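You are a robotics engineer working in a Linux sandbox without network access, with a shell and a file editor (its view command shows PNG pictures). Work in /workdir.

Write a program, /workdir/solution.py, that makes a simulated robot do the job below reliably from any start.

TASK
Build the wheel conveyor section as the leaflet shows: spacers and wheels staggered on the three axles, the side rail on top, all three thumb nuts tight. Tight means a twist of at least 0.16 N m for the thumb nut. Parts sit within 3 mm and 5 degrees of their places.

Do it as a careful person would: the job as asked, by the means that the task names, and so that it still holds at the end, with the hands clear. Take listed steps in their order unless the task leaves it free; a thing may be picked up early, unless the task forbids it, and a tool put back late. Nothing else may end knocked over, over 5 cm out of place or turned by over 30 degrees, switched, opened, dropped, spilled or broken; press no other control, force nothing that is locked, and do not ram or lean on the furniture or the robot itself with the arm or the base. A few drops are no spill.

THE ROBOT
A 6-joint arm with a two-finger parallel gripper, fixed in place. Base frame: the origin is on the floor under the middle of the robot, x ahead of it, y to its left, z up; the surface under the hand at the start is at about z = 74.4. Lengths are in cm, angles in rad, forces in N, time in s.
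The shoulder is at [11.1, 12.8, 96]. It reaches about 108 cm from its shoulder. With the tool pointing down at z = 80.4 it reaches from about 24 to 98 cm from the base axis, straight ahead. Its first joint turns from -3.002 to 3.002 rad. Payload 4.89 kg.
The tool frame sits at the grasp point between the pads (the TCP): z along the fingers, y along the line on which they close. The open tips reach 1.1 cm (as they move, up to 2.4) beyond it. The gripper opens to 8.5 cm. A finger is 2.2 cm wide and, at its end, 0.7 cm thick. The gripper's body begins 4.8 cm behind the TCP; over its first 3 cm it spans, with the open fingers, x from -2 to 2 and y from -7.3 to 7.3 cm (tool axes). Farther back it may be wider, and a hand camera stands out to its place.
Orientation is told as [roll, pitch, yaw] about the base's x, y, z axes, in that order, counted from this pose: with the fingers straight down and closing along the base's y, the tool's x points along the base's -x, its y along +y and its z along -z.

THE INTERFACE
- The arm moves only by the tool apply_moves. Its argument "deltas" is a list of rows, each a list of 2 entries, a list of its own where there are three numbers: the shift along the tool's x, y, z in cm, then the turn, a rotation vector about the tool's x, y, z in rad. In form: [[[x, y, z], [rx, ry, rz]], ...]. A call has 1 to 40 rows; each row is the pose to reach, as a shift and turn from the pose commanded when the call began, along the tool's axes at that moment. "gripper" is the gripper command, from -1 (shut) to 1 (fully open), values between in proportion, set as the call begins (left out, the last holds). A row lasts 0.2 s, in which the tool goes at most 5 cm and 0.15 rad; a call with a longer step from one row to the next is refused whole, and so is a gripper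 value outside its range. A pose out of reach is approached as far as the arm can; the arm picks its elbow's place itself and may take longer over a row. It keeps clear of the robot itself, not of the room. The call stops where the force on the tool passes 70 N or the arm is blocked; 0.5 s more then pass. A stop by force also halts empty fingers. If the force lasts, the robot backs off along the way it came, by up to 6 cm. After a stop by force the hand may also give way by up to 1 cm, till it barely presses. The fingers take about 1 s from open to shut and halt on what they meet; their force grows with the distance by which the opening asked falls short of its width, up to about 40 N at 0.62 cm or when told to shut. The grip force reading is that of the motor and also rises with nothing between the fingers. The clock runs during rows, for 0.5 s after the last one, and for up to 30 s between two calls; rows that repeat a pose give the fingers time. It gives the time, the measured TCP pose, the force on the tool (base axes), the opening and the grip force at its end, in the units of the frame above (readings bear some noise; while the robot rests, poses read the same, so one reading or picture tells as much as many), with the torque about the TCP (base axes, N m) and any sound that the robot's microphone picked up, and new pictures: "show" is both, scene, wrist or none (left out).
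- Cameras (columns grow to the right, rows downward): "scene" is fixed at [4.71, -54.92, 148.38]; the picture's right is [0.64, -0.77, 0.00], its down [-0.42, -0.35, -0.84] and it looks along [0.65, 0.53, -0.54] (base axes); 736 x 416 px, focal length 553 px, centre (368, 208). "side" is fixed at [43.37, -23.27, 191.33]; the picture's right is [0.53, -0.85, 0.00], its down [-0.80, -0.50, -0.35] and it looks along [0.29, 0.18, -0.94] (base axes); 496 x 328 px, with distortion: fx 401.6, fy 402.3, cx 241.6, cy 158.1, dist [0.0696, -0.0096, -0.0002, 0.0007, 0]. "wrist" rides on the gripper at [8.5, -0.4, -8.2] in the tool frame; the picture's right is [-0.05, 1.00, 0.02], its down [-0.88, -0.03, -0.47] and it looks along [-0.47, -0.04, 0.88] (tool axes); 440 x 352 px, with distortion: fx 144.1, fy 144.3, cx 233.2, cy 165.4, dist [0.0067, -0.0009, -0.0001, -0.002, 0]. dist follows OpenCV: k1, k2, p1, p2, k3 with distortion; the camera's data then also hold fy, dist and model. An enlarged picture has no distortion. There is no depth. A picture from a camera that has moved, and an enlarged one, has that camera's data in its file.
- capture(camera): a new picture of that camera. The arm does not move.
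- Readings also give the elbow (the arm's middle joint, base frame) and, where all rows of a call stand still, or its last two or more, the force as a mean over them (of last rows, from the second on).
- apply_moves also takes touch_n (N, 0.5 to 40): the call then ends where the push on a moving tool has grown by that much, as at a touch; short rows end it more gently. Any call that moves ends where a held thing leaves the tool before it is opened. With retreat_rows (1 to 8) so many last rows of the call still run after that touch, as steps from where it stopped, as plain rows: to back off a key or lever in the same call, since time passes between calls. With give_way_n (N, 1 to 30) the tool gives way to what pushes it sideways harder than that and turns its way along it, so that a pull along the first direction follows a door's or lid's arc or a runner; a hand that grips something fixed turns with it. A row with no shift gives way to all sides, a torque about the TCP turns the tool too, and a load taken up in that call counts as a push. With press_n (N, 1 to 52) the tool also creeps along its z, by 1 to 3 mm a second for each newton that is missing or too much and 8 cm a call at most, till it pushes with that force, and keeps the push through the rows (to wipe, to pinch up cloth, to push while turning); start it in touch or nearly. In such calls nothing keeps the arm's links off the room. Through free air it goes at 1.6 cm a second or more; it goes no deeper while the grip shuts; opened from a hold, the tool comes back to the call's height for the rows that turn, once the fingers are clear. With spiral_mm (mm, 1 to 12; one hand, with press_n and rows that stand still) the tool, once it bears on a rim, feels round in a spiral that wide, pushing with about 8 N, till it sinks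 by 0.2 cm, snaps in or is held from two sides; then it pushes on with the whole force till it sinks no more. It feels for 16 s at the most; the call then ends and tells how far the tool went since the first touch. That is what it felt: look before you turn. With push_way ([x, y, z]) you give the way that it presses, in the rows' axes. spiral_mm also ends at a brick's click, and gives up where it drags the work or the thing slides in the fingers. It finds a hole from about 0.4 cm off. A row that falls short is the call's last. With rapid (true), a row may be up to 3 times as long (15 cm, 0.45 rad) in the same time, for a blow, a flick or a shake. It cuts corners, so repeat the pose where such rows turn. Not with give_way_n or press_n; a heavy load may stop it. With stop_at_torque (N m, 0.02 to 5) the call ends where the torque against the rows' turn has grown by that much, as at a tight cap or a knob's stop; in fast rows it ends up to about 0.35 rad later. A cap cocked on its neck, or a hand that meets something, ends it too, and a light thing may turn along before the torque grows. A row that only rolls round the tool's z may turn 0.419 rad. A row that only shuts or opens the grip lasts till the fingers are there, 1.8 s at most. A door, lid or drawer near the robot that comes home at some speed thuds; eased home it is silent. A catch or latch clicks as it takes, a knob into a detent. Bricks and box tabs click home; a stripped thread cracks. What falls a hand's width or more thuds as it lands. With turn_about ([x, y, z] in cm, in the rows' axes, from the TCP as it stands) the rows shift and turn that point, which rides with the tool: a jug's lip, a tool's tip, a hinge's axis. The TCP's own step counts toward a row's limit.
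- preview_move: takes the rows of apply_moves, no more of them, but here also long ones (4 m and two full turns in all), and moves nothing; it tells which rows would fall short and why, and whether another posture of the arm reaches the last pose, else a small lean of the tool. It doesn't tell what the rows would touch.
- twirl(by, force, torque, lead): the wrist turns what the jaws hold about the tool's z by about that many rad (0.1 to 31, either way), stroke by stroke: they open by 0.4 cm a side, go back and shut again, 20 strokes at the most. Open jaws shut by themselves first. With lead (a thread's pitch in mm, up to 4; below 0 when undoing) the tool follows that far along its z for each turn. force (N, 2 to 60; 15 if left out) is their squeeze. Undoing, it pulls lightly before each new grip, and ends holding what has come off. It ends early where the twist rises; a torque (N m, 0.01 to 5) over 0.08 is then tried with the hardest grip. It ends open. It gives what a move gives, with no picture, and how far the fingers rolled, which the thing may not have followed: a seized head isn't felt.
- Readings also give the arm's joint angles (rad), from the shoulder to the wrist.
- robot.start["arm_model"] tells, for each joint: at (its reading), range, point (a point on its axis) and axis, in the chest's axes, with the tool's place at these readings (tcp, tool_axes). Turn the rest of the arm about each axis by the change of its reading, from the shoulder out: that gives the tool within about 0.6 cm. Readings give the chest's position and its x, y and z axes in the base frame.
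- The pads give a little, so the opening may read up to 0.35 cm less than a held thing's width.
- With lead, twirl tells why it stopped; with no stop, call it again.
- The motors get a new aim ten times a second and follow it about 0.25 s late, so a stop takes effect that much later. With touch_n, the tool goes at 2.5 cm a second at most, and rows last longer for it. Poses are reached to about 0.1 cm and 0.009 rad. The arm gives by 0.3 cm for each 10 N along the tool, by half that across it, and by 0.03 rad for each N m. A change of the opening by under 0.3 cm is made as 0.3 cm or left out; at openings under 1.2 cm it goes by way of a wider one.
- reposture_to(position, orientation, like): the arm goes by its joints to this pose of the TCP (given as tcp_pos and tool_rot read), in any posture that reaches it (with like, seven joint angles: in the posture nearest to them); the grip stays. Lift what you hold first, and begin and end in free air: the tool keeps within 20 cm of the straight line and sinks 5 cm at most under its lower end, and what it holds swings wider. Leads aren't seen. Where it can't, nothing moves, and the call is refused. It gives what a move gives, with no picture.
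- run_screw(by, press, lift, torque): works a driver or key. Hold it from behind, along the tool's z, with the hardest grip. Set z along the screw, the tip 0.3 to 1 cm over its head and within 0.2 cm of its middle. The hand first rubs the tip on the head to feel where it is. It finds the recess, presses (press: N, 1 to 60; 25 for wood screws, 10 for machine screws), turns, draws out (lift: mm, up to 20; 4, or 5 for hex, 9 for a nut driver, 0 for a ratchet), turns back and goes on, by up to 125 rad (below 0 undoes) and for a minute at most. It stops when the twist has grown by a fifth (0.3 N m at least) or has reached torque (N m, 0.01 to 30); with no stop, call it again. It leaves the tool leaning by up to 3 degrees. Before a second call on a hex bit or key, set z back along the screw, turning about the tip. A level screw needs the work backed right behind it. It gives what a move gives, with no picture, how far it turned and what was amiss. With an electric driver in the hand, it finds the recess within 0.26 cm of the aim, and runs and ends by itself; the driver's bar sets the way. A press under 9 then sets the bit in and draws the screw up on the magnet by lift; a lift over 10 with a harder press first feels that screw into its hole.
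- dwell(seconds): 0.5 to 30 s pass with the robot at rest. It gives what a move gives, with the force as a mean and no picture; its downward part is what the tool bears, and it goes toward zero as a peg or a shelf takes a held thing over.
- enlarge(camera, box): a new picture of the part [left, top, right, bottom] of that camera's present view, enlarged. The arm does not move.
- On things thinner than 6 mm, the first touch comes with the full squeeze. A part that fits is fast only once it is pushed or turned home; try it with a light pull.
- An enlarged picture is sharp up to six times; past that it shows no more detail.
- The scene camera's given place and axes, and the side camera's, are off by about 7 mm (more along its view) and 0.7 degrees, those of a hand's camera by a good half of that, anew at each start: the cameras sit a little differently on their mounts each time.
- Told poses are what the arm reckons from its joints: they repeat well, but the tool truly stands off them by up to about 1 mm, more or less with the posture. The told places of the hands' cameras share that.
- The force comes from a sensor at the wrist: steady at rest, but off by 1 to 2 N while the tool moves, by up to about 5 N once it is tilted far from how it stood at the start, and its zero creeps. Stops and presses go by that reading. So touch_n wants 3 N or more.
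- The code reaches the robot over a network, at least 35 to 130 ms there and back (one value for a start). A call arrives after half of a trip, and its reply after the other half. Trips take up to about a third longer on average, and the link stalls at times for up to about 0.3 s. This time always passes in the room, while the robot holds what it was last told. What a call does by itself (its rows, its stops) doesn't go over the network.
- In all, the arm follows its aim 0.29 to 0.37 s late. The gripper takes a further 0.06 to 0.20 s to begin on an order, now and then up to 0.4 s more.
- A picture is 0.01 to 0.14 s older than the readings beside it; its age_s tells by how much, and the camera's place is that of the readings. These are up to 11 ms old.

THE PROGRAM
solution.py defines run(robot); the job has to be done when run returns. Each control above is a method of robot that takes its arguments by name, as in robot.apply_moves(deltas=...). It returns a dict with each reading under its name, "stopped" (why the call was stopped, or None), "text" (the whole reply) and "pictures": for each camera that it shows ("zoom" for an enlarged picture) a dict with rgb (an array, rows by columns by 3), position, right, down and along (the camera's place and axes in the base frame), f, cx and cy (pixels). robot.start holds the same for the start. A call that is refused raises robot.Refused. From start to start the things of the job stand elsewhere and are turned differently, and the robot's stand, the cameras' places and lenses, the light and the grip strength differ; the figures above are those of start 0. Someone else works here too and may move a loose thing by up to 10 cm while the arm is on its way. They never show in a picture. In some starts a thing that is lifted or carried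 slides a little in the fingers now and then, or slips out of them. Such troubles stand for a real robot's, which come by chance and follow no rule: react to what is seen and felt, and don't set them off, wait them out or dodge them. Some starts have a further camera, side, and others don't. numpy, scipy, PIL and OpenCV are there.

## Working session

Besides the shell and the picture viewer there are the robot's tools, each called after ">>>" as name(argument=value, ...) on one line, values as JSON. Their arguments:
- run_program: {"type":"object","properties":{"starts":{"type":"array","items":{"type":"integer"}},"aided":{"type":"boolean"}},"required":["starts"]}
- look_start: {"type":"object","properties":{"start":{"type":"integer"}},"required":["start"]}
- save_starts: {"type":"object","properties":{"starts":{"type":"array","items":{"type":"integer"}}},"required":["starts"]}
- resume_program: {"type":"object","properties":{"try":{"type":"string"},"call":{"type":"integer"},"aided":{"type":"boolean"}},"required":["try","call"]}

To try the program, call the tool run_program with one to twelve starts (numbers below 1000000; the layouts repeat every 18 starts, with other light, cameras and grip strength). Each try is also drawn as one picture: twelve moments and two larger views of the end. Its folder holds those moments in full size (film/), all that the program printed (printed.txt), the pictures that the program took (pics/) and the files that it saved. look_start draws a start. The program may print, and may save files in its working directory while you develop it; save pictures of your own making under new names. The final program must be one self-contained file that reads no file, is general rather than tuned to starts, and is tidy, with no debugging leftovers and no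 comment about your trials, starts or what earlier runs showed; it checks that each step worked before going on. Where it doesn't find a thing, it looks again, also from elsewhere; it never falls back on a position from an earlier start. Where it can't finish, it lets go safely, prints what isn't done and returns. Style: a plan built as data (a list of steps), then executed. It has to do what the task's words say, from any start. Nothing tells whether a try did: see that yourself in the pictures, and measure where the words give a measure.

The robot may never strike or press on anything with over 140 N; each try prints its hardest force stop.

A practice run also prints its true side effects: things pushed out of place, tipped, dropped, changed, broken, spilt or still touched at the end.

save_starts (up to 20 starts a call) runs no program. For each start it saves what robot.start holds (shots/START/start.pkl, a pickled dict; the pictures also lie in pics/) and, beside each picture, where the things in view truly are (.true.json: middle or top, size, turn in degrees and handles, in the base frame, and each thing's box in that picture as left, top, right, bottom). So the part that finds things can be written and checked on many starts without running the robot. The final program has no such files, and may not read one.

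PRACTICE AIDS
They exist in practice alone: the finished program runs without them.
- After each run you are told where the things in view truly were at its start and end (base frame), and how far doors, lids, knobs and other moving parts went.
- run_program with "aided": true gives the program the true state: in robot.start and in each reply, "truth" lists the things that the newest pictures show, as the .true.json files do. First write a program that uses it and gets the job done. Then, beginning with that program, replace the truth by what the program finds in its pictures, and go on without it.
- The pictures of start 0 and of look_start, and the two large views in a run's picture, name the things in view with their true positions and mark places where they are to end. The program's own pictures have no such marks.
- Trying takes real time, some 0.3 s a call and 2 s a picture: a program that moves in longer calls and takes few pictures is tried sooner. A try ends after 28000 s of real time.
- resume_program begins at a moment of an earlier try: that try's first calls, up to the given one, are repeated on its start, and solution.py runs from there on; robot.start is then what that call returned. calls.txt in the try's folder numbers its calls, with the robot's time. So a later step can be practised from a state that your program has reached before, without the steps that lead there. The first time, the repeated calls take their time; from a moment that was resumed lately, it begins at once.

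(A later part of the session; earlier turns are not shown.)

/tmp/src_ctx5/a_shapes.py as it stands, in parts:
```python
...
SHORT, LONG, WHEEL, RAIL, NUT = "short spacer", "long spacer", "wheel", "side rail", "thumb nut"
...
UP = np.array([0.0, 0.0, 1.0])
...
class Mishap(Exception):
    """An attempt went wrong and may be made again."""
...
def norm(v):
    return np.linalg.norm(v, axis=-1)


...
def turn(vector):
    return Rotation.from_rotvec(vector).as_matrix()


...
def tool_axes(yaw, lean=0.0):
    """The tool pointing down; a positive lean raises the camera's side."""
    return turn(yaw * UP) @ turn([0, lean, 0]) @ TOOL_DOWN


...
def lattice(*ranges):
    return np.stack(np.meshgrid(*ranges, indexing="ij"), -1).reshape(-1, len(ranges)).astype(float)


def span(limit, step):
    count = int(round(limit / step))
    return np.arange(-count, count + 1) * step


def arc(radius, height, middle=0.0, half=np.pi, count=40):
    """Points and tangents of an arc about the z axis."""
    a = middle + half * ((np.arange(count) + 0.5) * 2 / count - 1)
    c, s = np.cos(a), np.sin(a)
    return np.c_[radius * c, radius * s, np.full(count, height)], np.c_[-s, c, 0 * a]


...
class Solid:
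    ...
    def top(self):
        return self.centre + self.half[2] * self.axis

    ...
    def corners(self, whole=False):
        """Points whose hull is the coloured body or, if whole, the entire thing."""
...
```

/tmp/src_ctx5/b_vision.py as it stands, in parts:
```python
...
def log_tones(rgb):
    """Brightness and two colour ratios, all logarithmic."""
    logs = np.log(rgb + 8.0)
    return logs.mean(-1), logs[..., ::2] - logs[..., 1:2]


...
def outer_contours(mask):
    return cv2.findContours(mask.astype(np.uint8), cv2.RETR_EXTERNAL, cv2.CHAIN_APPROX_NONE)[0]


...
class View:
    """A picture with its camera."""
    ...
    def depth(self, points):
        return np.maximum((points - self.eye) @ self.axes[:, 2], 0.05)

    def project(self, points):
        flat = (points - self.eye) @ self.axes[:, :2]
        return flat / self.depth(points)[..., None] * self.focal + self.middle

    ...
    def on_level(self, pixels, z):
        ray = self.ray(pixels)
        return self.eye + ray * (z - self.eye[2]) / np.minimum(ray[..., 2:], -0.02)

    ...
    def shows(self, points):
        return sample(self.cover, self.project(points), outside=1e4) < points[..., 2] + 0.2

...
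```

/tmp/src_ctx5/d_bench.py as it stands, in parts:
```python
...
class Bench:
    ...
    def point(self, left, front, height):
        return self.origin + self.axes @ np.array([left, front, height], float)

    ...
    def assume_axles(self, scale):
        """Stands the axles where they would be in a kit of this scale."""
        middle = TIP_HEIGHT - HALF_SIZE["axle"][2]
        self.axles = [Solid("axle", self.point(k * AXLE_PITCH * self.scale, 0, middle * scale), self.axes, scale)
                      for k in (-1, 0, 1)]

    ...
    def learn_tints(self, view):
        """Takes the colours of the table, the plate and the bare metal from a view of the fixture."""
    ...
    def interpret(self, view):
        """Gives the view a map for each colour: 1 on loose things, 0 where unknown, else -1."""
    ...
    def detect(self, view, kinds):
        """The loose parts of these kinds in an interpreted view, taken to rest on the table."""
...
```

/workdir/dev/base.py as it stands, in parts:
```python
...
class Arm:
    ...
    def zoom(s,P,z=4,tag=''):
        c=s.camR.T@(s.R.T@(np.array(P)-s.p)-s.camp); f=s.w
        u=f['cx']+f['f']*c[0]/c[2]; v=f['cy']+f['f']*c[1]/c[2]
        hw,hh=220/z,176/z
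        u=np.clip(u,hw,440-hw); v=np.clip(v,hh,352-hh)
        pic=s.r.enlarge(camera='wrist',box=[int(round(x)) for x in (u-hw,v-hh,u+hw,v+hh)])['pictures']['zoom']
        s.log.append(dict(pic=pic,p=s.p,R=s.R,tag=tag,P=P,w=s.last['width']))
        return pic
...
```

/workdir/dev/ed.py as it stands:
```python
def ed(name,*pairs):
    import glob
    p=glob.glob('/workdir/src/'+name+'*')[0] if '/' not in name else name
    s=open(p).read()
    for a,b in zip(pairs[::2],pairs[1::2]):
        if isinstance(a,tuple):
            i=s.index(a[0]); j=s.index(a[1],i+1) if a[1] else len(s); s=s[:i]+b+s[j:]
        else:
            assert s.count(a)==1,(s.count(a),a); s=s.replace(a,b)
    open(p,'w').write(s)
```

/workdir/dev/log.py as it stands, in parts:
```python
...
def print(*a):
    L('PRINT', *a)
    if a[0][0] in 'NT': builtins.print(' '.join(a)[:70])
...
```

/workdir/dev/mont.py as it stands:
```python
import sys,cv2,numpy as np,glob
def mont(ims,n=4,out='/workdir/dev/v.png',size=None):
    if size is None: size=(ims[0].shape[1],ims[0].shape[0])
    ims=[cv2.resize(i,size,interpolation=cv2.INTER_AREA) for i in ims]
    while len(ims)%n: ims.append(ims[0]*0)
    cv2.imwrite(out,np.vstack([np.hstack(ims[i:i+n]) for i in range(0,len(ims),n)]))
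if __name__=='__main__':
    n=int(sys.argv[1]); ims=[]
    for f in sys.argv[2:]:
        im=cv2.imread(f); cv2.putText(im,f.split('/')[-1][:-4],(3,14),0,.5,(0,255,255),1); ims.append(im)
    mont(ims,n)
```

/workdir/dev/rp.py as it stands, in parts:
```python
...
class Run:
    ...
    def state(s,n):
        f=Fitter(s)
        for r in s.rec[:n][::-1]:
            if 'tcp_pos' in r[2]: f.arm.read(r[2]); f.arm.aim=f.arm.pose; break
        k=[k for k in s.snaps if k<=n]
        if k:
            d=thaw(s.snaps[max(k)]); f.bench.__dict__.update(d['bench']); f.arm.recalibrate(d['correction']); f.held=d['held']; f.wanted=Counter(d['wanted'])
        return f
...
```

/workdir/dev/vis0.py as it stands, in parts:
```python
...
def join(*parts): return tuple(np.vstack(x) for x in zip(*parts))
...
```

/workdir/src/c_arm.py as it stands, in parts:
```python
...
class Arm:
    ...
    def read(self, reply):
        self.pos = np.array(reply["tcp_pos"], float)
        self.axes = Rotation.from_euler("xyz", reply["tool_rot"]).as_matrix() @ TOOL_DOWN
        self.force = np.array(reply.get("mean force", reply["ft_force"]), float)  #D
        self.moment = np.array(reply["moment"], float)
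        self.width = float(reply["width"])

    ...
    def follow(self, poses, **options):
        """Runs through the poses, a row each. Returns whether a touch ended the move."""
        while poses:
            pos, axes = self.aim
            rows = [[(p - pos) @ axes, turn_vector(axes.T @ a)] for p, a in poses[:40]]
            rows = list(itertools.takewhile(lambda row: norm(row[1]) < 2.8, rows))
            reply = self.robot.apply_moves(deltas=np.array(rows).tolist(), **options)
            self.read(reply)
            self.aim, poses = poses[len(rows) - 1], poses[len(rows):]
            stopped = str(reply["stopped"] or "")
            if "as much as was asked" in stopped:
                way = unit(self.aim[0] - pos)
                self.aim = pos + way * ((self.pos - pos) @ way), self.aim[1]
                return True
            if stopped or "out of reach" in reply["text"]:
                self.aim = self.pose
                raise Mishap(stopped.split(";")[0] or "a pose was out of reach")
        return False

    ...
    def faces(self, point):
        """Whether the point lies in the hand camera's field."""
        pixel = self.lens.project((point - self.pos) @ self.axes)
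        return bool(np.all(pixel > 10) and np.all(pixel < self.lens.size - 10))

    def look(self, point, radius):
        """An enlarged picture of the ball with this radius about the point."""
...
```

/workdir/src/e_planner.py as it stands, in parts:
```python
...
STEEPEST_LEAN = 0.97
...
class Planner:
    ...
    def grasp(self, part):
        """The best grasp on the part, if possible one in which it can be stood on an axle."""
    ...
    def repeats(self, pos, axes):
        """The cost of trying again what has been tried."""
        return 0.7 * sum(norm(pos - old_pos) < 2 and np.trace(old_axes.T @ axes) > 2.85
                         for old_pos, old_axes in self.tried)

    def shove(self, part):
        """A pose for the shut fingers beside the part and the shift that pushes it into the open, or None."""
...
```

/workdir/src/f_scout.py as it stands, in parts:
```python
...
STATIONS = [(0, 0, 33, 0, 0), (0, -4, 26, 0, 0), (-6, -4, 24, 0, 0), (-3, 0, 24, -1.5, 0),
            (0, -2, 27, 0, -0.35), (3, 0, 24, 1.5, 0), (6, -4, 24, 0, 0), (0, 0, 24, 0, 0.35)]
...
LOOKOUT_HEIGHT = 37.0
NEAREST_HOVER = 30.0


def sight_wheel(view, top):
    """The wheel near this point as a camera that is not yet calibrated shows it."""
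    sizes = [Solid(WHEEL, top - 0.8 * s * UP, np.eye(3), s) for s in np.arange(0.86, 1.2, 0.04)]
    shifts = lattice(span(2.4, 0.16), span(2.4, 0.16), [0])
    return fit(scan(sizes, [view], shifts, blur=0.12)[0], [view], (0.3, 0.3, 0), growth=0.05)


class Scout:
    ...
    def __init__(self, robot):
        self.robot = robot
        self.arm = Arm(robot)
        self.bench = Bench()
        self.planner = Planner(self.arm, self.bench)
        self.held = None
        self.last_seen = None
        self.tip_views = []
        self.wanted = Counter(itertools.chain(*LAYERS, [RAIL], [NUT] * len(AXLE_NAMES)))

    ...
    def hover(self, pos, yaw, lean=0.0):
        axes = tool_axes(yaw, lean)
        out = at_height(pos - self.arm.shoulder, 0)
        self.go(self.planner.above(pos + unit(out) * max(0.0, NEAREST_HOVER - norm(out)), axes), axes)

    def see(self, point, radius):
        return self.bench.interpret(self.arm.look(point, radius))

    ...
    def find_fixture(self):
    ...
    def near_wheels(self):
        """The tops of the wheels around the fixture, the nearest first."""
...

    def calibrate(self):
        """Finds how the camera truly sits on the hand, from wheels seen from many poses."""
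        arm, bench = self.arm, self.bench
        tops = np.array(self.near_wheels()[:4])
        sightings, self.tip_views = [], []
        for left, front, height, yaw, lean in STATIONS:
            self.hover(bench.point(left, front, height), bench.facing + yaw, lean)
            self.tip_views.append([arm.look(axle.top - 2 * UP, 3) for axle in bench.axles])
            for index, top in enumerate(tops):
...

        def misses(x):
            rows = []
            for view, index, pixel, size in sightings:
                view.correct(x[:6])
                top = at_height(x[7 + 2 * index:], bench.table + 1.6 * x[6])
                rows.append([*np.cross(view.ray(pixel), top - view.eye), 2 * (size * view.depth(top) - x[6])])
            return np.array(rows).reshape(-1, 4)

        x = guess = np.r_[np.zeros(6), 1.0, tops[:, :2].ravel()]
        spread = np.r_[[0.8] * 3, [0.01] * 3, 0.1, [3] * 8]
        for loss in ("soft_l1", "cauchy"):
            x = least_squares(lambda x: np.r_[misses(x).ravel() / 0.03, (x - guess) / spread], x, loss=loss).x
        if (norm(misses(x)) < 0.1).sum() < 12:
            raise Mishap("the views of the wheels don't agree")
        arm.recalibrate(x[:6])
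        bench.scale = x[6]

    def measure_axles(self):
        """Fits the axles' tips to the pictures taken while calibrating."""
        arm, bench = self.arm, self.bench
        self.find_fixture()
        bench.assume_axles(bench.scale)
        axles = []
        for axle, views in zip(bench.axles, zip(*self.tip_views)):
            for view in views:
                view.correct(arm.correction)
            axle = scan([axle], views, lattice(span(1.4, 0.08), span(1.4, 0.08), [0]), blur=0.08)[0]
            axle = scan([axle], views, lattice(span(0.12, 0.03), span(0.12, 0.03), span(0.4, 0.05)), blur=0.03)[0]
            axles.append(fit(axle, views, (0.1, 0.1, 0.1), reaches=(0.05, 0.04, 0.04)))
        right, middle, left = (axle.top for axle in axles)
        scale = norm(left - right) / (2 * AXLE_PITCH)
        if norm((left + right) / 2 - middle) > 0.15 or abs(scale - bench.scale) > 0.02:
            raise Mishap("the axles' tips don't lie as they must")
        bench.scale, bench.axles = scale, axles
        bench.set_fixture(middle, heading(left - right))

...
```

View /workdir/dev/v2.png

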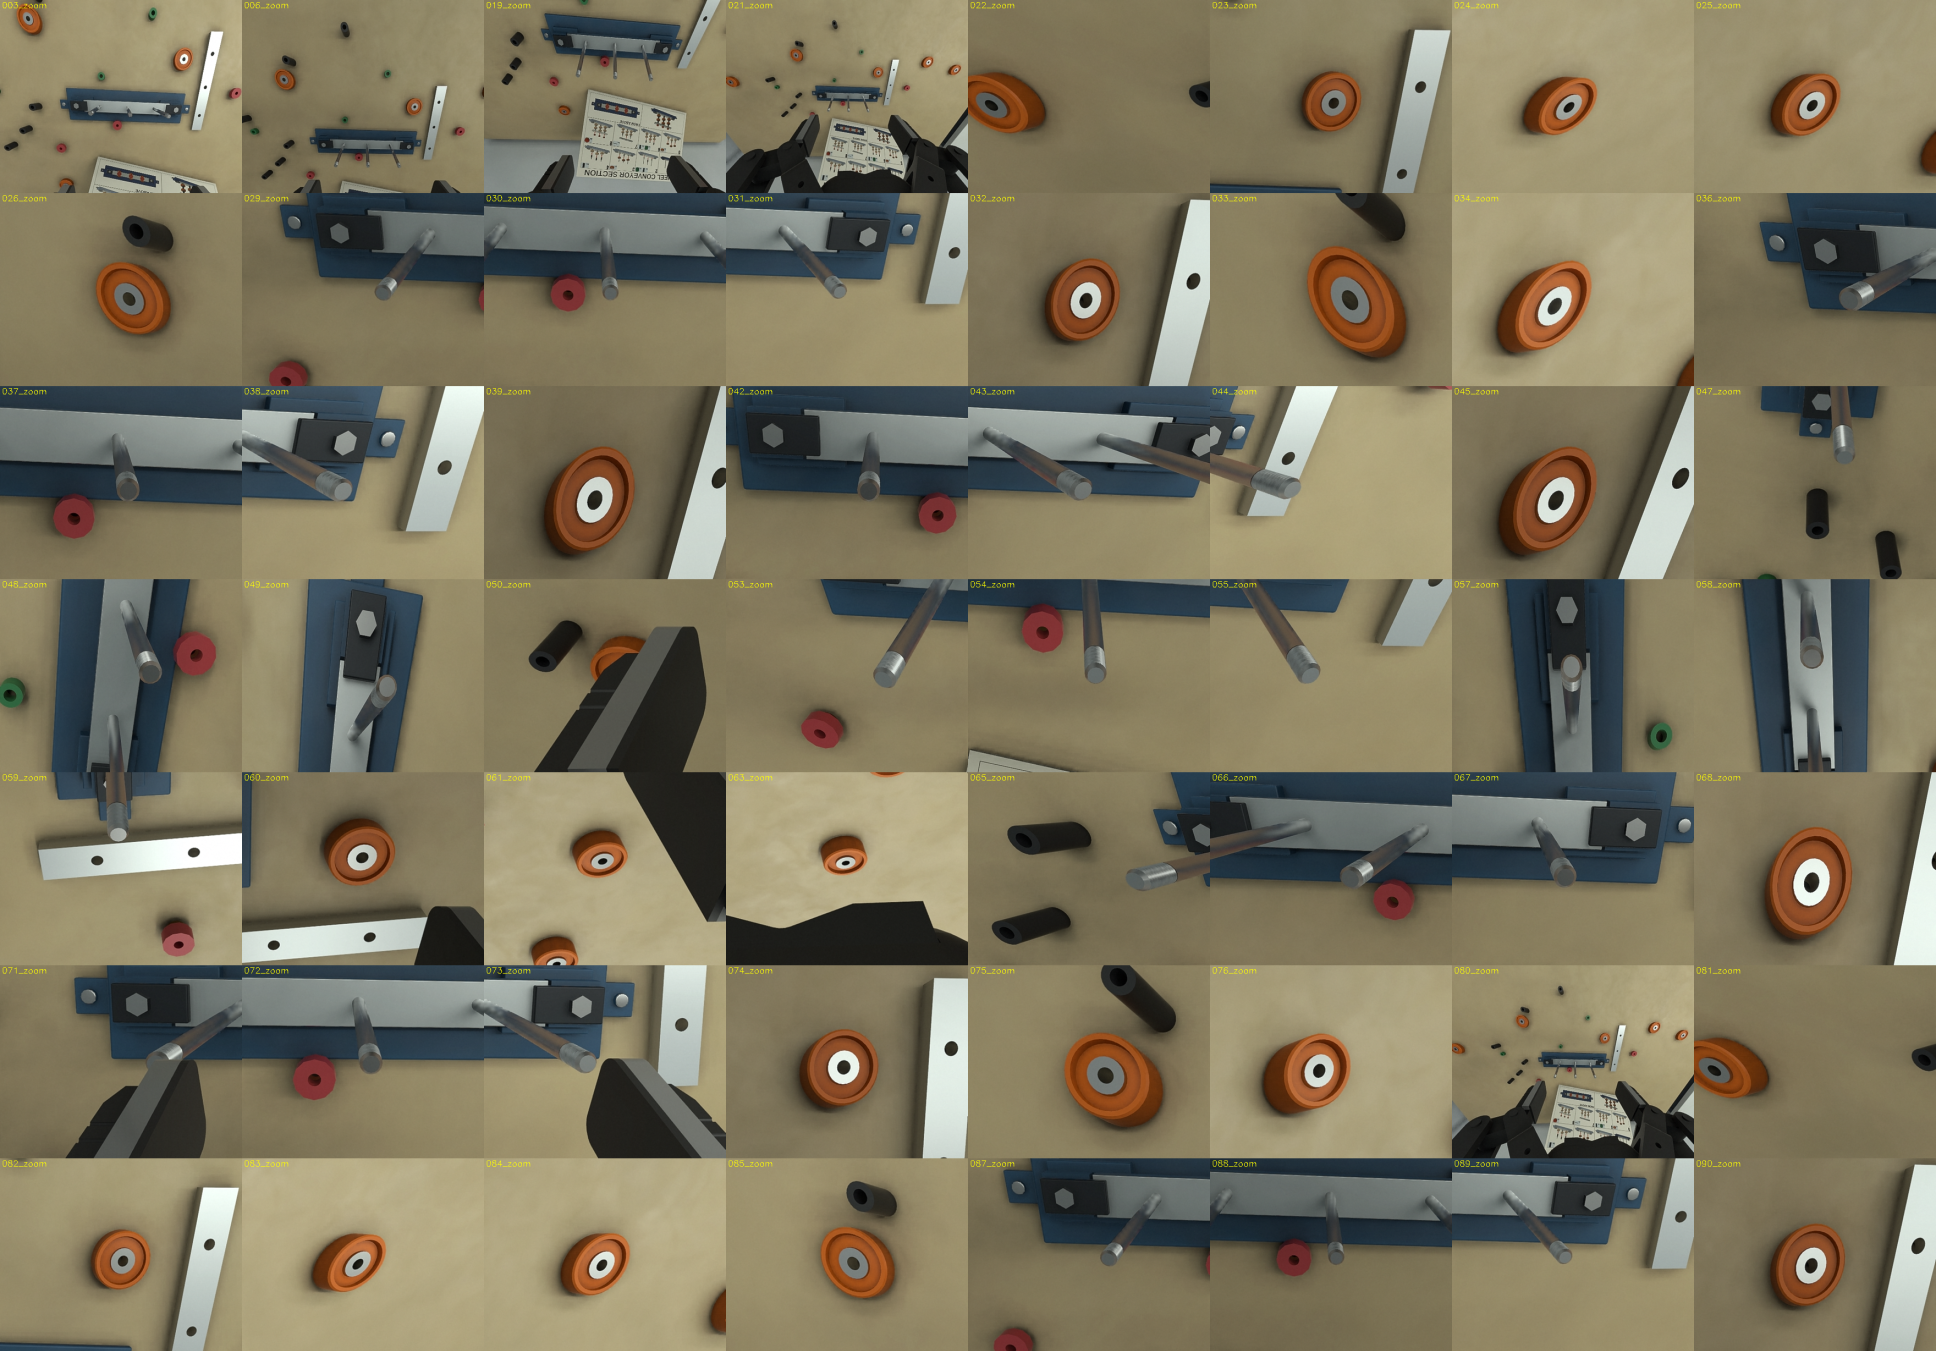

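```bash
cd /workdir/dev && sed -n 515,560p ../runs/024_start109/calls.txt | tr '\n' ';' | sed 's/apply_moves/m/g'; F=$(ls ../runs/024_start109/pics/*.png | sort -V | awk -F/ '{split($NF,a,"_"); if (a[1]+0>=555 && a[1]+0<=600) print}' | head -16); python3 mont.py 4 $F
```

```text
515 1004.1 s twirl;516 1005.6 s m;517 1006.5 s m;518 1007.6 s m;519 1008.8 s m;520 1009.9 s m;521 1011.0 s m;522 1012.2 s m;523 1013.3 s m;524 1014.4 s m;525 1015.7 s m;526 1017.6 s m;527 1019.4 s m;528 1019.5 s enlarge;529 1021.1 s m;530 1024.9 s m;531 1025.0 s enlarge;532 1029.0 s m;533 1029.1 s enlarge;534 1030.7 s m;535 1031.6 s m;536 1033.6 s m;537 1036.7 s m;538 1037.6 s m;539 1038.5 s m;540 1039.8 s m;541 1040.7 s m;542 1042.7 s m;543 1044.4 s m;544 1044.5 s enlarge;545 1045.5 s m;546 1050.7 s m;547 1050.8 s enlarge;548 1054.7 s m;549 1054.9 s enlarge;550 1058.6 s m;551 1058.7 s enlarge;552 1062.7 s m;553 1062.8 s enlarge;554 1064.1 s m;555 1069.4 s m;556 1073.0 s m;557 1073.1 s enlarge;558 1073.6 s enlarge;559 1073.8 s enlarge;560 1074.3 s enlarge;
```

View /workdir/dev/v.png

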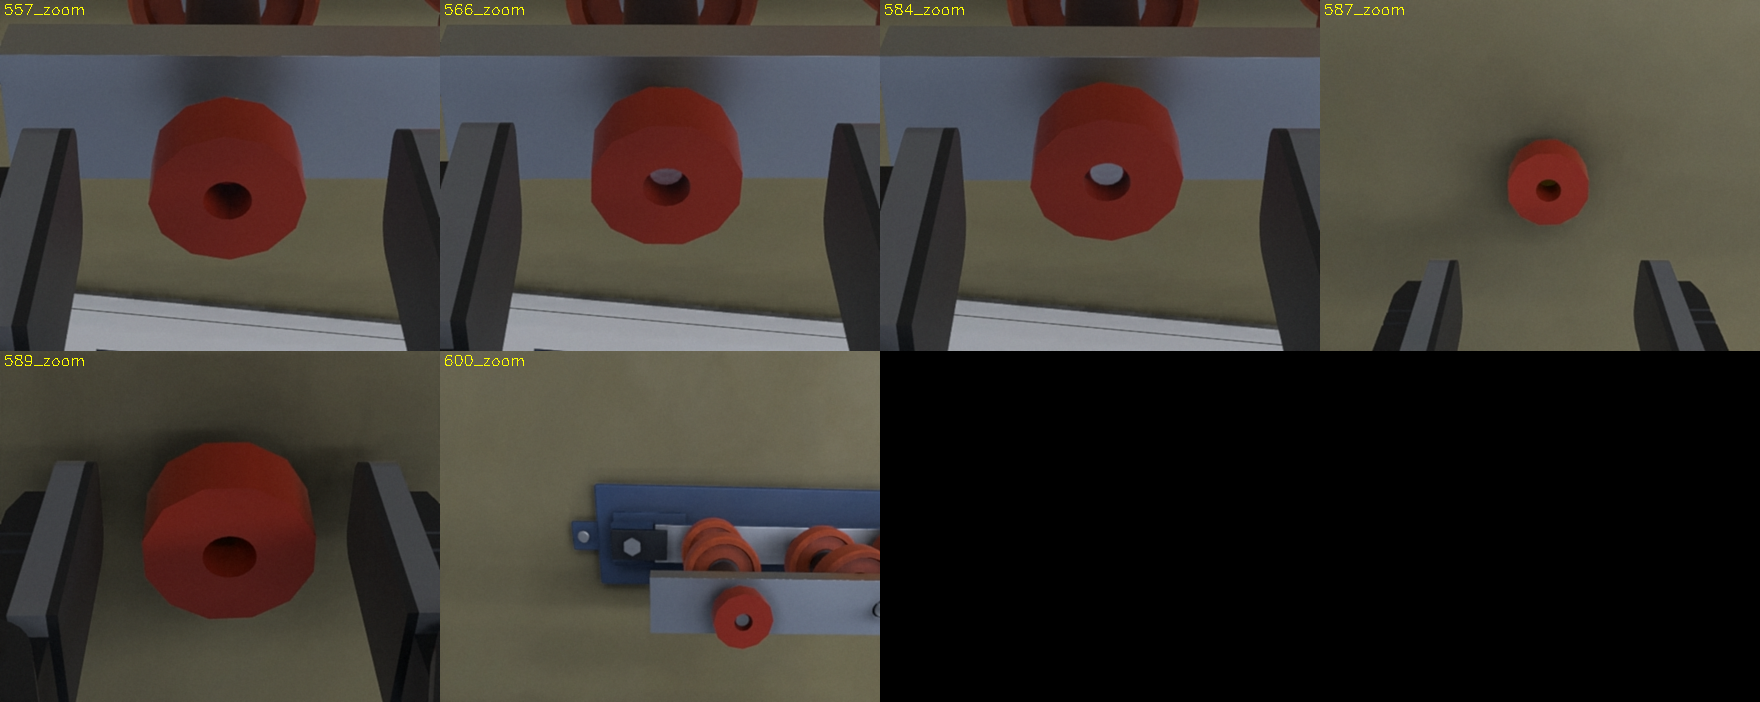

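```bash
cd /workdir/dev && cat > t26.py <<'EOF'
from rp import *
import json
ims=[]
for f in sorted(glob.glob('/workdir/runs/024_start109/pics/*zoom.png')):
    n=int(os.path.basename(f)[:3])
    if n<600 or n>810: continue
    p=json.load(open(f[:-3]+'json')); im=cv2.imread(f); p['rgb']=im[...,::-1]
    v=View(p); l,t=log_tones(v.image)
    out=[]
    for c in outer_contours(t[...,0]>0.5):
        if cv2.contourArea(c)>30:
            P=v.on_level(c[:,0],74.5).mean(0)
            e=v.eye; 
            d=min(np.min(norm(np.linspace(e,P,60)[:,None]-np.linspace([x,y,77],[x,y,92],8))) for x,y in((68.4,-2.8),(67.5,5.2),(66.5,13.2)))
            if d>4: out.append(P[:2].round().tolist())
    if out: print(n,out)
    if out or n<612:
        cv2.putText(im,str(n),(5,25),0,.8,(0,255,255),2); ims.append(im)
mont(ims[:30],6,size=(320,256))
EOF
python3 t26.py | cut -c1-200
```

```text
608 [[97.0, 4.0], [97.0, 1.0]]
617 [[95.0, -1.0], [95.0, 3.0], [95.0, 7.0]]
618 [[77.0, -45.0], [95.0, -1.0]]
619 [[77.0, -45.0]]
620 [[106.0, -10.0], [111.0, -7.0], [95.0, -1.0], [95.0, 3.0], [95.0, 7.0], [119.0, 13.0], [121.0, 13.0]]
621 [[106.0, -10.0], [111.0, -7.0], [108.0, 1.0], [95.0, -1.0]]
628 [[96.0, 6.0]]
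629 [[95.0, -2.0], [95.0, 2.0], [96.0, 6.0]]
630 [[77.0, -45.0], [95.0, -2.0]]
631 [[96.0, 6.0], [97.0, 20.0], [99.0, 21.0], [96.0, 23.0], [98.0, 23.0], [100.0, 24.0], [96.0, 26.0], [113.0, 28.0], [100.0, 27.0], [97.0, 26.0], [108.0, 30.0], [110.0, 32.0]]
632 [[112.0, -16.0], [133.0, -7.0], [123.0, -1.0], [95.0, -2.0], [125.0, 2.0], [95.0, 2.0], [124.0, 5.0], [96.0, 6.0]]
633 [[112.0, -16.0], [133.0, -7.0], [123.0, -1.0], [95.0, -2.0], [125.0, 2.0]]
637 [[122.0, 17.0], [123.0, 14.0], [95.0, 6.0], [121.0, 11.0], [95.0, 2.0], [95.0, -1.0], [108.0, -1.0], [121.0, -1.0], [108.0, -3.0], [107.0, -6.0], [120.0, -6.0], [111.0, -9.0], [105.0, -12.0]]
638 [[122.0, 17.0], [123.0, 14.0], [95.0, 6.0], [121.0, 11.0], [95.0, 2.0], [95.0, -1.0]]
640 [[95.0, 6.0], [95.0, 2.0], [95.0, -1.0]]
641 [[95.0, 6.0], [95.0, 2.0], [95.0, -1.0]]
649 [[77.0, -45.0]]
650 [[124.0, -11.0], [77.0, -45.0]]
653 [[124.0, -11.0], [97.0, 6.0], [97.0, 3.0], [97.0, -1.0]]
660 [[77.0, -45.0]]
661 [[77.0, -45.0]]
663 [[77.0, -45.0]]
664 [[120.0, 4.0], [105.0, -10.0], [77.0, -45.0]]
665 [[120.0, 4.0], [116.0, 8.0], [115.0, 5.0], [105.0, -10.0]]
669 [[77.0, -45.0]]
671 [[77.0, -45.0]]
676 [[98.0, 6.0]]
722 [[98.0, 5.0]]
733 [[96.0, 6.0]]
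734 [[95.0, -2.0], [95.0, 2.0], [96.0, 6.0]]
735 [[95.0, -2.0]]
736 [[96.0, 6.0], [99.0, 21.0], [97.0, 20.0], [98.0, 23.0], [96.0, 23.0], [100.0, 24.0], [96.0, 26.0], [113.0, 28.0], [100.0, 27.0], [97.0, 26.0], [108.0, 30.0], [110.0, 33.0]]
737 [[112.0, -16.0], [133.0, -7.0], [123.0, -1.0], [95.0, -2.0], [125.0, 2.0], [95.0, 2.0], [124.0, 5.0], [96.0, 6.0]]
738 [[112.0, -16.0], [133.0, -7.0], [123.0, -1.0], [95.0, -2.0], [125.0, 2.0]]
742 [[122.0, 17.0], [123.0, 14.0], [95.0, 6.0], [121.0, 11.0], [95.0, 3.0], [95.0, -1.0], [108.0, -1.0], [121.0, -0.0], [108.0, -3.0], [108.0, -6.0], [120.0, -6.0], [111.0, -9.0], [105.0, -11.0]]
743 [[122.0, 17.0], [123.0, 14.0], [95.0, 6.0], [121.0, 11.0], [95.0, 2.0], [95.0, -1.0]]
745 [[95.0, 6.0], [95.0, 3.0], [95.0, -1.0]]
746 [[95.0, 6.0], [95.0, 3.0], [95.0, -1.0]]
755 [[124.0, -11.0]]
758 [[123.0, -11.0], [97.0, 6.0], [97.0, 3.0], [97.0, -1.0]]
764 [[109.0, 31.0], [108.0, 28.0], [100.0, 26.0], [97.0, 25.0], [96.0, 22.0], [99.0, 23.0], [98.0, 23.0], [113.0, 26.0], [95.0, 20.0], [96.0, 20.0], [99.0, 20.0]]
765 [[108.0, 28.0], [100.0, 26.0], [97.0, 25.0], [99.0, 23.0], [98.0, 23.0], [113.0, 26.0], [96.0, 20.0], [99.0, 20.0]]
780 [[95.0, -1.0], [95.0, 3.0], [95.0, 7.0]]
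781 [[95.0, -1.0]]
783 [[106.0, -10.0], [111.0, -7.0], [95.0, -1.0], [95.0, 3.0], [95.0, 7.0], [119.0, 13.0], [121.0, 13.0]]
784 [[106.0, -10.0], [111.0, -7.0], [95.0, -1.0]]
790 [[98.0, 5.0], [98.0, 2.0]]
793 [[98.0, 2.0]]
804 [[129.0, -3.0], [106.0, -10.0]]
```

View /workdir/dev/v.png

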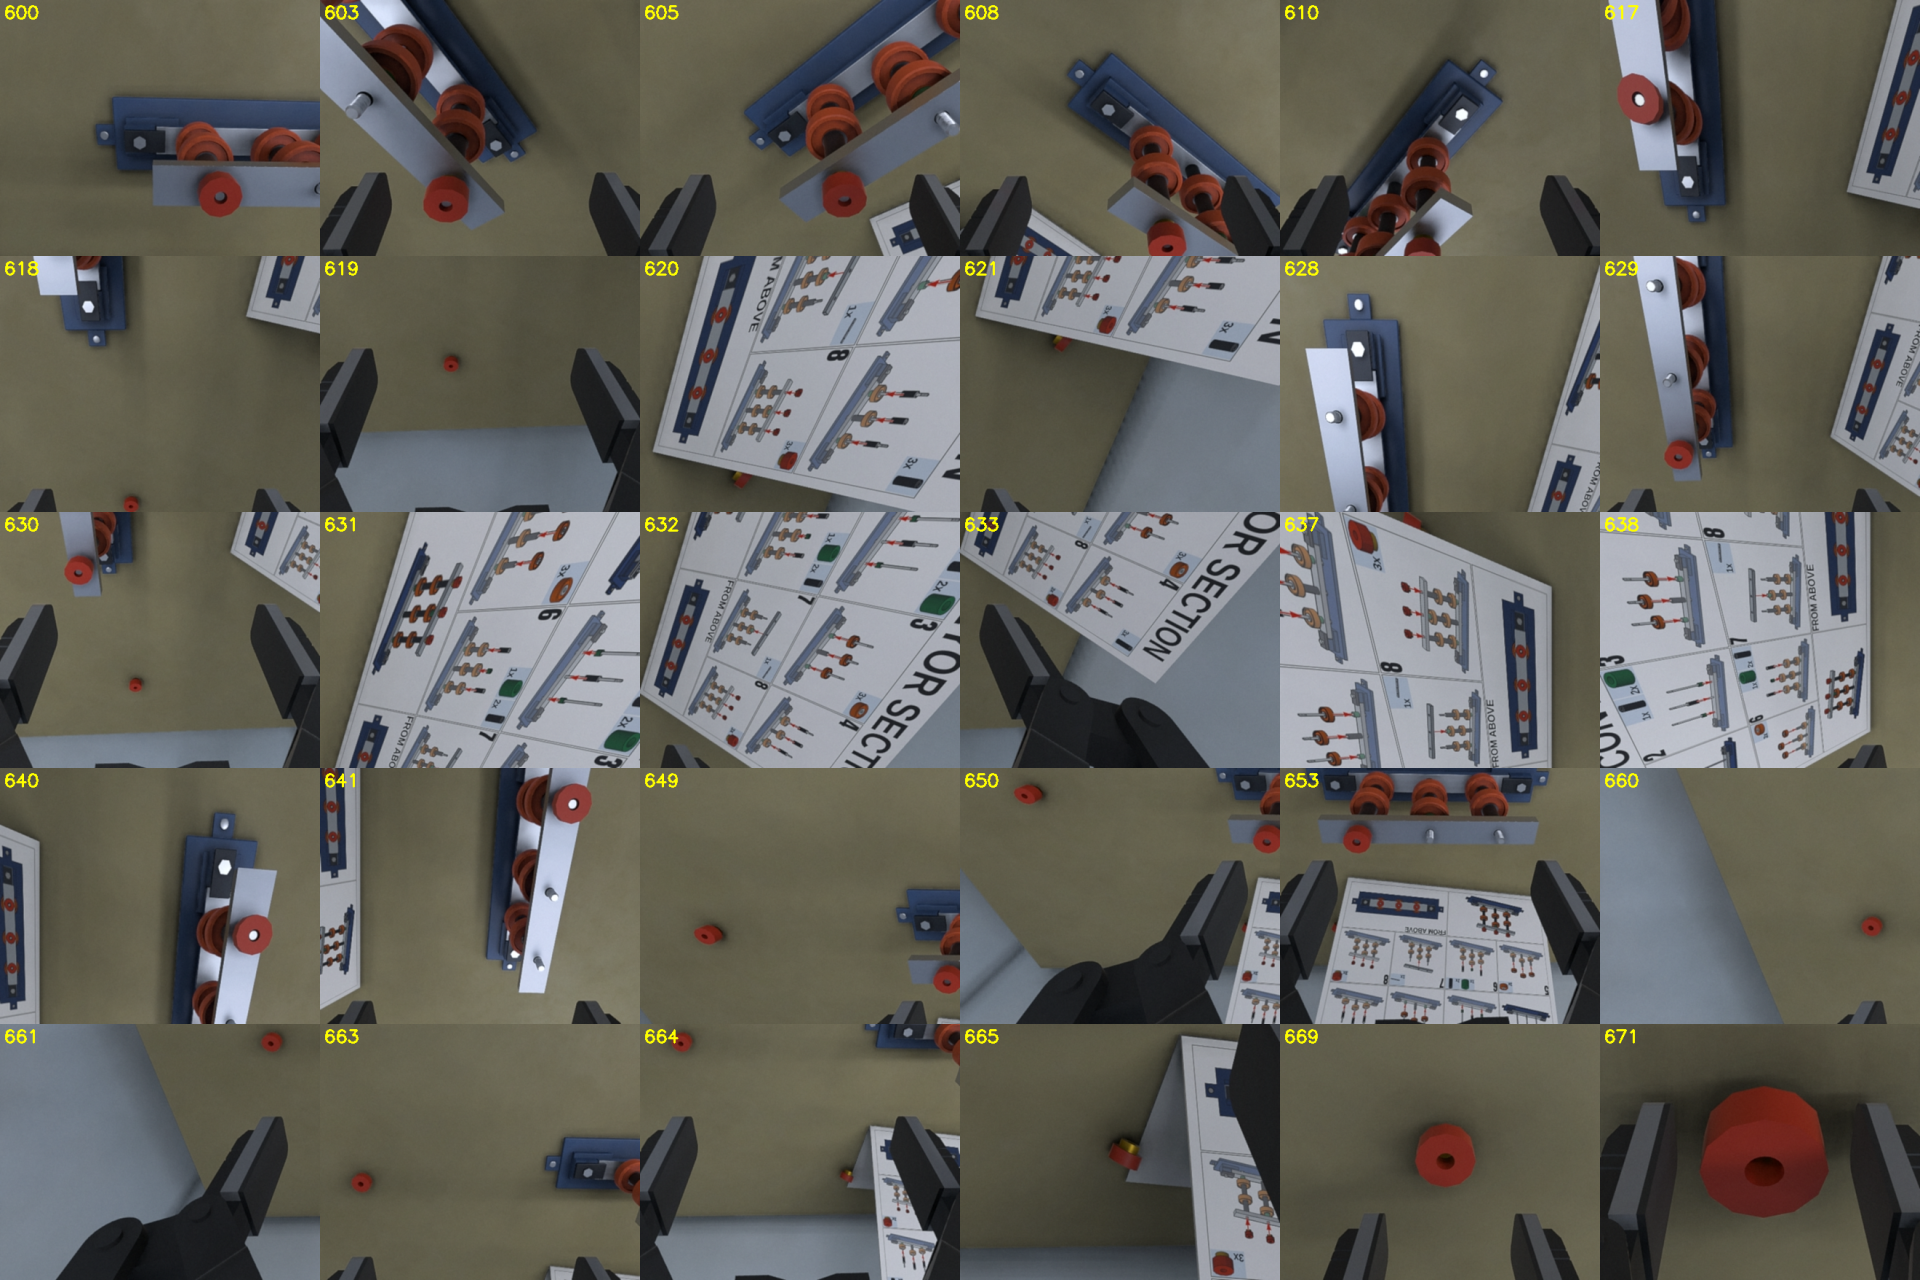

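```bash
cd /workdir/dev && cat > t27.py <<'EOF'
from rp import *
import re
from multiprocessing import Pool
def one(d):
    r=Run(os.path.basename(d)); log=open(d+'/log.txt').read()
    a=int(re.search(r'\[(\d+) [^\]]*\] STEP calibrate',log).group(1)); b=int(re.search(r'\[(\d+) [^\]]*\] STEP measure',log).group(1)); c=int(re.search(r'\[(\d+) [^\]]*\] STEP find the parts',log).group(1))
    groups=[len(list(g)) for k,g in itertools.groupby(r.rec[a:b],key=lambda x:x[0]) if k=='enlarge']
    f=r.state(c+8); s0=float(re.search(r'calibrate \(array.*, ([\d.]+)\)',log).group(1))
    R,M,Lf=(x.top for x in f.bench.axles)
    s=int(d.split('start')[-1])
    return '%d (%2d) wheel pics %d  straight %.3f  dscale %.4f q %s heights %s'%(s,s%18,sum(groups[-8:])-24,norm((R+Lf)/2-M),f.bench.scale-s0,np.array([x.quality for x in f.bench.axles]),np.array([(x.top[2]-f.bench.table)/f.bench.scale for x in f.bench.axles]))
ds=[d for d in sorted(glob.glob('/workdir/runs/02[123]_start*')) if os.path.exists(d+'/rec.pkl')]
for d in ds: print(one(d))
EOF
python3 t27.py
```

```text
39 ( 3) wheel pics 17  straight 0.006  dscale -0.0005 q [0.75 0.82 0.84] heights [18.09 18.08 18.08]
42 ( 6) wheel pics 31  straight 0.006  dscale 0.0012 q [0.86 0.87 0.87] heights [18.09 18.07 18.06]
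50 (14) wheel pics 18  straight 0.004  dscale 0.0045 q [0.86 0.89 0.89] heights [17.95 17.94 17.95]
61 ( 7) wheel pics 22  straight 0.008  dscale 0.0014 q [0.95 0.98 0.96] heights [18.03 18.04 18.04]
63 ( 9) wheel pics 21  straight 0.009  dscale 0.0016 q [0.89 0.92 0.98] heights [18.06 18.05 18.05]
64 (10) wheel pics 27  straight 0.012  dscale 0.0035 q [0.92 0.92 0.94] heights [17.98 17.99 18.01]
65 (11) wheel pics 27  straight 0.003  dscale 0.0001 q [0.91 0.94 0.91] heights [18.09 18.08 18.07]
66 (12) wheel pics 29  straight 0.010  dscale 0.0004 q [0.96 0.94 0.95] heights [18.06 18.07 18.07]
67 (13) wheel pics 27  straight 0.009  dscale 0.0037 q [0.93 0.93 0.9 ] heights [17.95 17.97 18.  ]
68 (14) wheel pics 18  straight 0.018  dscale 0.0032 q [0.92 0.93 0.93] heights [18.05 18.05 18.02]
69 (15) wheel pics 29  straight 0.007  dscale 0.0031 q [0.93 0.95 0.92] heights [18.04 18.02 18.01]
70 (16) wheel pics 24  straight 0.004  dscale 0.0003 q [0.94 0.95 0.93] heights [18.07 18.09 18.1 ]
71 (17) wheel pics 23  straight 0.025  dscale 0.0018 q [0.87 0.93 0.93] heights [18.04 18.02 18.05]
72 ( 0) wheel pics 28  straight 0.009  dscale -0.0006 q [0.93 0.94 0.93] heights [18.11 18.09 18.06]
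73 ( 1) wheel pics 29  straight 0.005  dscale -0.0005 q [0.95 0.92 0.92] heights [18.08 18.09 18.09]
74 ( 2) wheel pics 30  straight 0.003  dscale 0.0014 q [0.93 0.95 0.94] heights [18.05 18.06 18.06]
75 ( 3) wheel pics 19  straight 0.021  dscale -0.0014 q [0.93 0.93 0.96] heights [18.11 18.13 18.11]
76 ( 4) wheel pics 19  straight 0.021  dscale 0.0015 q [0.84 0.85 0.87] heights [18.01 18.02 17.99]
77 ( 5) wheel pics 31  straight 0.006  dscale 0.0006 q [0.88 0.9  0.93] heights [18.06 18.06 18.07]
78 ( 6) wheel pics 24  straight 0.012  dscale 0.0034 q [0.97 0.98 0.96] heights [17.99 17.97 17.99]
79 ( 7) wheel pics 24  straight 0.006  dscale 0.0009 q [0.95 0.95 0.94] heights [18.06 18.06 18.06]
80 ( 8) wheel pics 28  straight 0.009  dscale 0.0038 q [0.92 0.96 0.93] heights [18.   18.   17.97]
81 ( 9) wheel pics 19  straight 0.012  dscale 0.0012 q [0.87 0.9  0.88] heights [18.02 18.03 18.06]
82 (10) wheel pics 21  straight 0.008  dscale 0.0016 q [0.85 0.89 0.9 ] heights [18.03 18.01 18.01]
83 (11) wheel pics 26  straight 0.009  dscale 0.0024 q [0.94 0.94 0.94] heights [18.03 18.02 18.03]
```

```bash
cd /workdir/dev && cat > e3.py <<'EOF'
from ed import ed
ed('f_', ('    def calibrate(self):', '        def misses(x):'), '''    def wheels_in_sight(self, tops):
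        """For each of these wheels that shows well from here: the view, its index, its pixel and its apparent size."""
        for index, top in enumerate(tops):
            if self.arm.faces(top):
                view = self.see(top, 4)
                wheel = sight_wheel(view, top)
                if wheel.quality > 0.65 and view.shows(wheel.corners()).mean() > 0.7:
                    yield view, index, view.project(wheel.top), wheel.scale / view.depth(wheel.top)

    def calibrate(self):
        """Finds how the camera truly sits on the hand, from wheels seen from many poses."""
        arm, bench = self.arm, self.bench
        tops = np.array(self.near_wheels()[:4])
        sightings, tip_views = [], []
        for left, front, height, yaw, lean in STATIONS:
            self.hover(bench.point(left, front, height), bench.facing + yaw, lean)
            tip_views.append([arm.look(axle.top - 2 * UP, 3) for axle in bench.axles])
            sightings += self.wheels_in_sight(tops)
        for top, yaw in itertools.product(tops, (-1.2, 1.2, 0)):
            if len(sightings) < WHEEL_SIGHTINGS:
                self.hover(0.7 * top + 0.3 * bench.origin + 21 * UP, bench.facing + yaw)
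                sightings += self.wheels_in_sight(tops)

''',
 '.sum() < 12:', '.sum() < WHEEL_SIGHTINGS / 2:',
 '        bench.scale = x[6]\n', '        bench.scale, self.tip_views = x[6], tip_views\n',
 'NEAREST_HOVER = 30.0\n', 'NEAREST_HOVER = 30.0\nWHEEL_SIGHTINGS = 22\n',
 '''        self.find_fixture()
        bench.assume_axles(bench.scale)
''', '''        self.find_fixture()
        if not self.tip_views:
            self.calibrate()
        bench.assume_axles(bench.scale)
''',
 '''            raise Mishap("the axles' tips don't lie as they must")''', '''            self.tip_views = []
            raise Mishap("the axles' tips don't lie as they must")''')
ed('f_','        if (norm(misses(x)) < 0.1)', "        L('   sightings', len(sightings), (norm(misses(x)) < 0.1).sum())  #D\n        if (norm(misses(x)) < 0.1)")
EOF
python3 e3.py; cat > t28.py <<'EOF'
from rp import *
fs=sorted(glob.glob('/workdir/runs/024_start108/pics/*zoom.png'))
g=[]
for i,f in enumerate(fs):
    t=log_tones(cv2.imread(f)[...,::-1].astype(float))[1]
    if ((t[...,0]<-0.3)&(t[...,1]<-0.2)).mean()>0.04: g.append(i)
late=[i for i in g if int(os.path.basename(fs[i])[:3])>380]
print(' '.join(fs[late[0]-1:late[0]+19]))
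EOF
python3 mont.py 5 $(python3 t28.py); python3 -c "
import cv2; im=cv2.imread('v.png'); cv2.imwrite('v.png',cv2.resize(im,None,fx=.7,fy=.7,interpolation=cv2.INTER_AREA))"
```

```text
(no output)
```

View /workdir/dev/v.png

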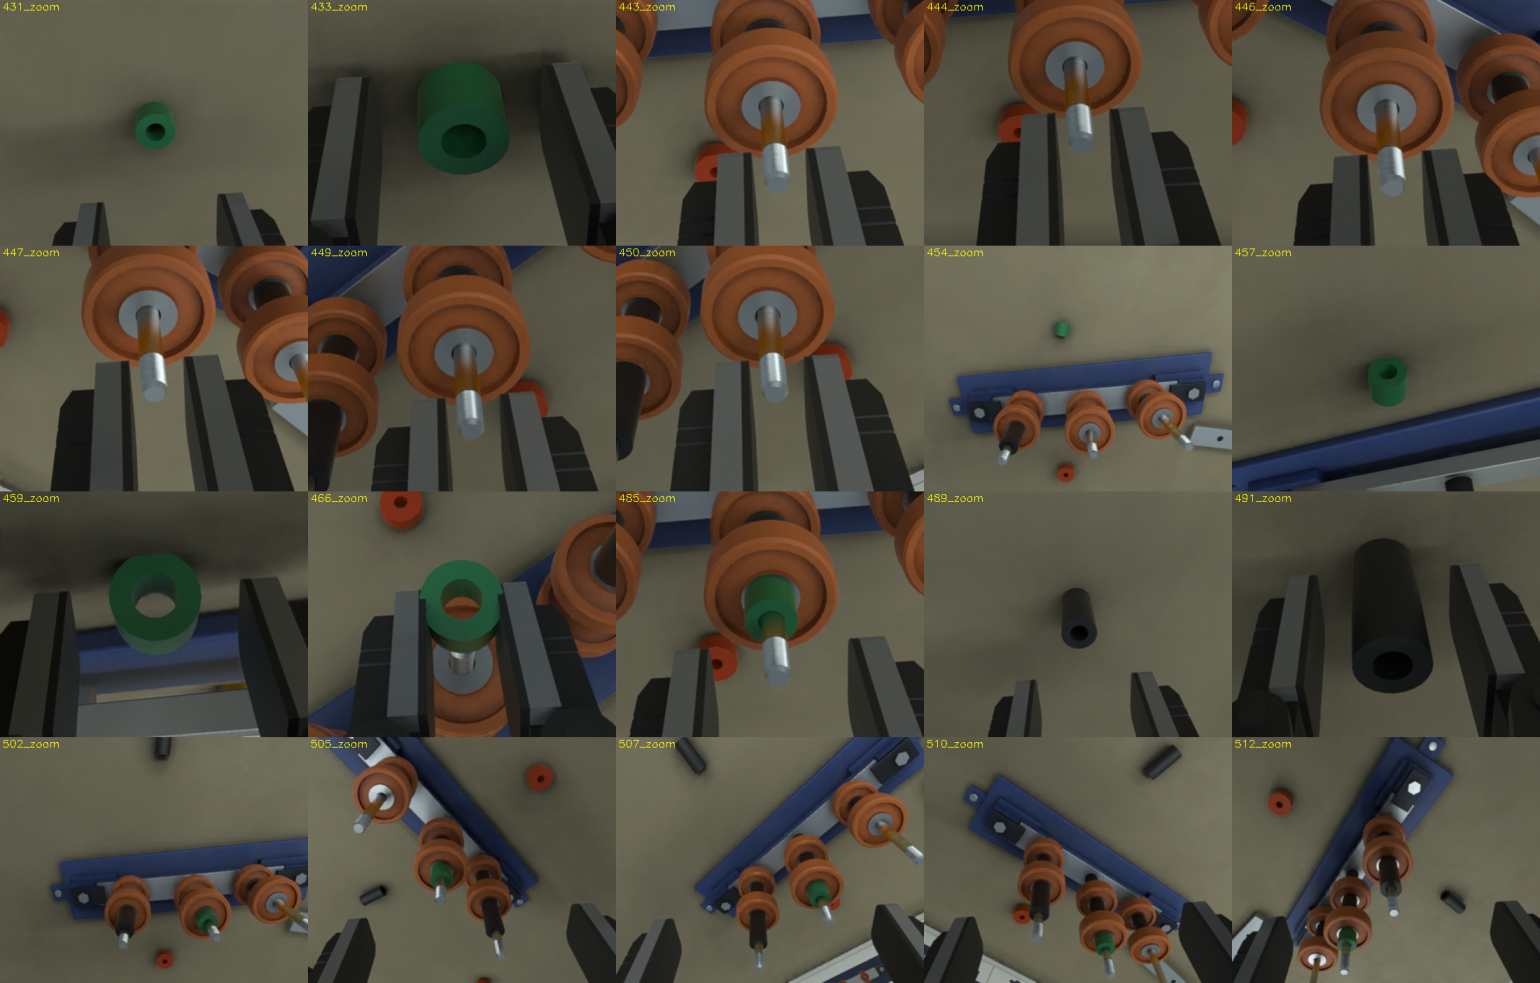

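```bash
cd /workdir/dev && cat > t29.py <<'EOF'
from rp import *
import json,rp
rp.L=lambda *a:None
r=Run('022_start73'); f=r.state(len(r.rec)); b=f.bench
fn='/workdir/runs/024_start109/pics/665_zoom'
p=json.load(open(fn+'.json')); p['rgb']=cv2.imread(fn+'.png')[...,::-1]; v=View(p,f.arm.correction)
fn='/workdir/runs/024_start109/pics/003_zoom'
p=json.load(open(fn+'.json')); p['rgb']=cv2.imread(fn+'.png')[...,::-1]; b.learn_tints(View(p))
found=b.detect(b.interpret(v),[NUT]); print(found,b.leaflet, b.leaflet[0].corners()[::2])
nut=found[0]; b.loose=[nut]
t=time.time(); print(f.planner.grasp(nut),time.time()-t)
t=time.time(); print(f.planner.shove(nut),time.time()-t)
EOF
python3 t29.py; cp ../src/e_planner.py /tmp/e_old.py; cat > e4.py <<'EOF'
from ed import ed
ed('e_','''            for yaw, lean, height in lattice(span(np.pi, np.pi / 6)[1:], span(0.9, 0.3), (0.4, 1.1)):
                axes = tool_axes(bench.facing + yaw, lean)
''','''            for axes, height in itertools.product(attitudes, (0.4, 1.1)):
''','''        options = []
        for way in arc(1.0''','''        attitudes = [tool_axes(bench.facing + yaw, lean) @ turn([cant, 0, 0])
                     for yaw, lean, cant in lattice(span(np.pi, np.pi / 6)[1:], span(0.9, 0.3), span(0.6, 0.6))
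                     if np.hypot(lean, cant) < STEEPEST_LEAN]
        options = []
        for way in arc(1.0''',
'''                    cost = abs(lean) + height - 0.5 * gain - abs(axes[:, 1] @ way) + self.repeats(pos, axes)
                    options.append((cost, (pos, axes, 5 * way)))
''','''                    cost = np.abs(axes[2]) @ [1, 3, 0] + height - 0.5 * gain - abs(axes[:, 1] @ way)
                    options.append((cost + self.repeats(pos, axes), (pos, axes, 5 * way)))
''')
EOF
python3 e4.py; python3 t29.py
```

```text
[<thumb nut [103.82 -10.39  74.72] ax[ 0.76 -0.32  0.56] s1.057 q0.86>] [<leaflet [101.04  12.64  87.46] ax[-0.87  0.02  0.5 ] s43.950 q0.00>] [[ 93.88  34.82  73.16]
 [110.14  34.38 101.32]
 [ 92.71  -9.11  73.16]
 [108.96  -9.55 101.32]]
None 0.2136824131011963
None 0.8684165477752686
[<thumb nut [103.82 -10.39  74.72] ax[ 0.76 -0.32  0.56] s1.057 q0.86>] [<leaflet [101.04  12.64  87.46] ax[-0.87  0.02  0.5 ] s43.950 q0.00>] [[ 93.88  34.82  73.16]
 [110.14  34.38 101.32]
 [ 92.71  -9.11  73.16]
 [108.96  -9.55 101.32]]
None 0.2170875072479248
(array([105.73, -12.76,  76.36]), array([[ 0.1 , -0.86,  0.51],
       [-0.82,  0.22,  0.53],
       [-0.56, -0.47, -0.68]]), array([-4.59,  1.98,  0.  ])) 2.7666497230529785
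```

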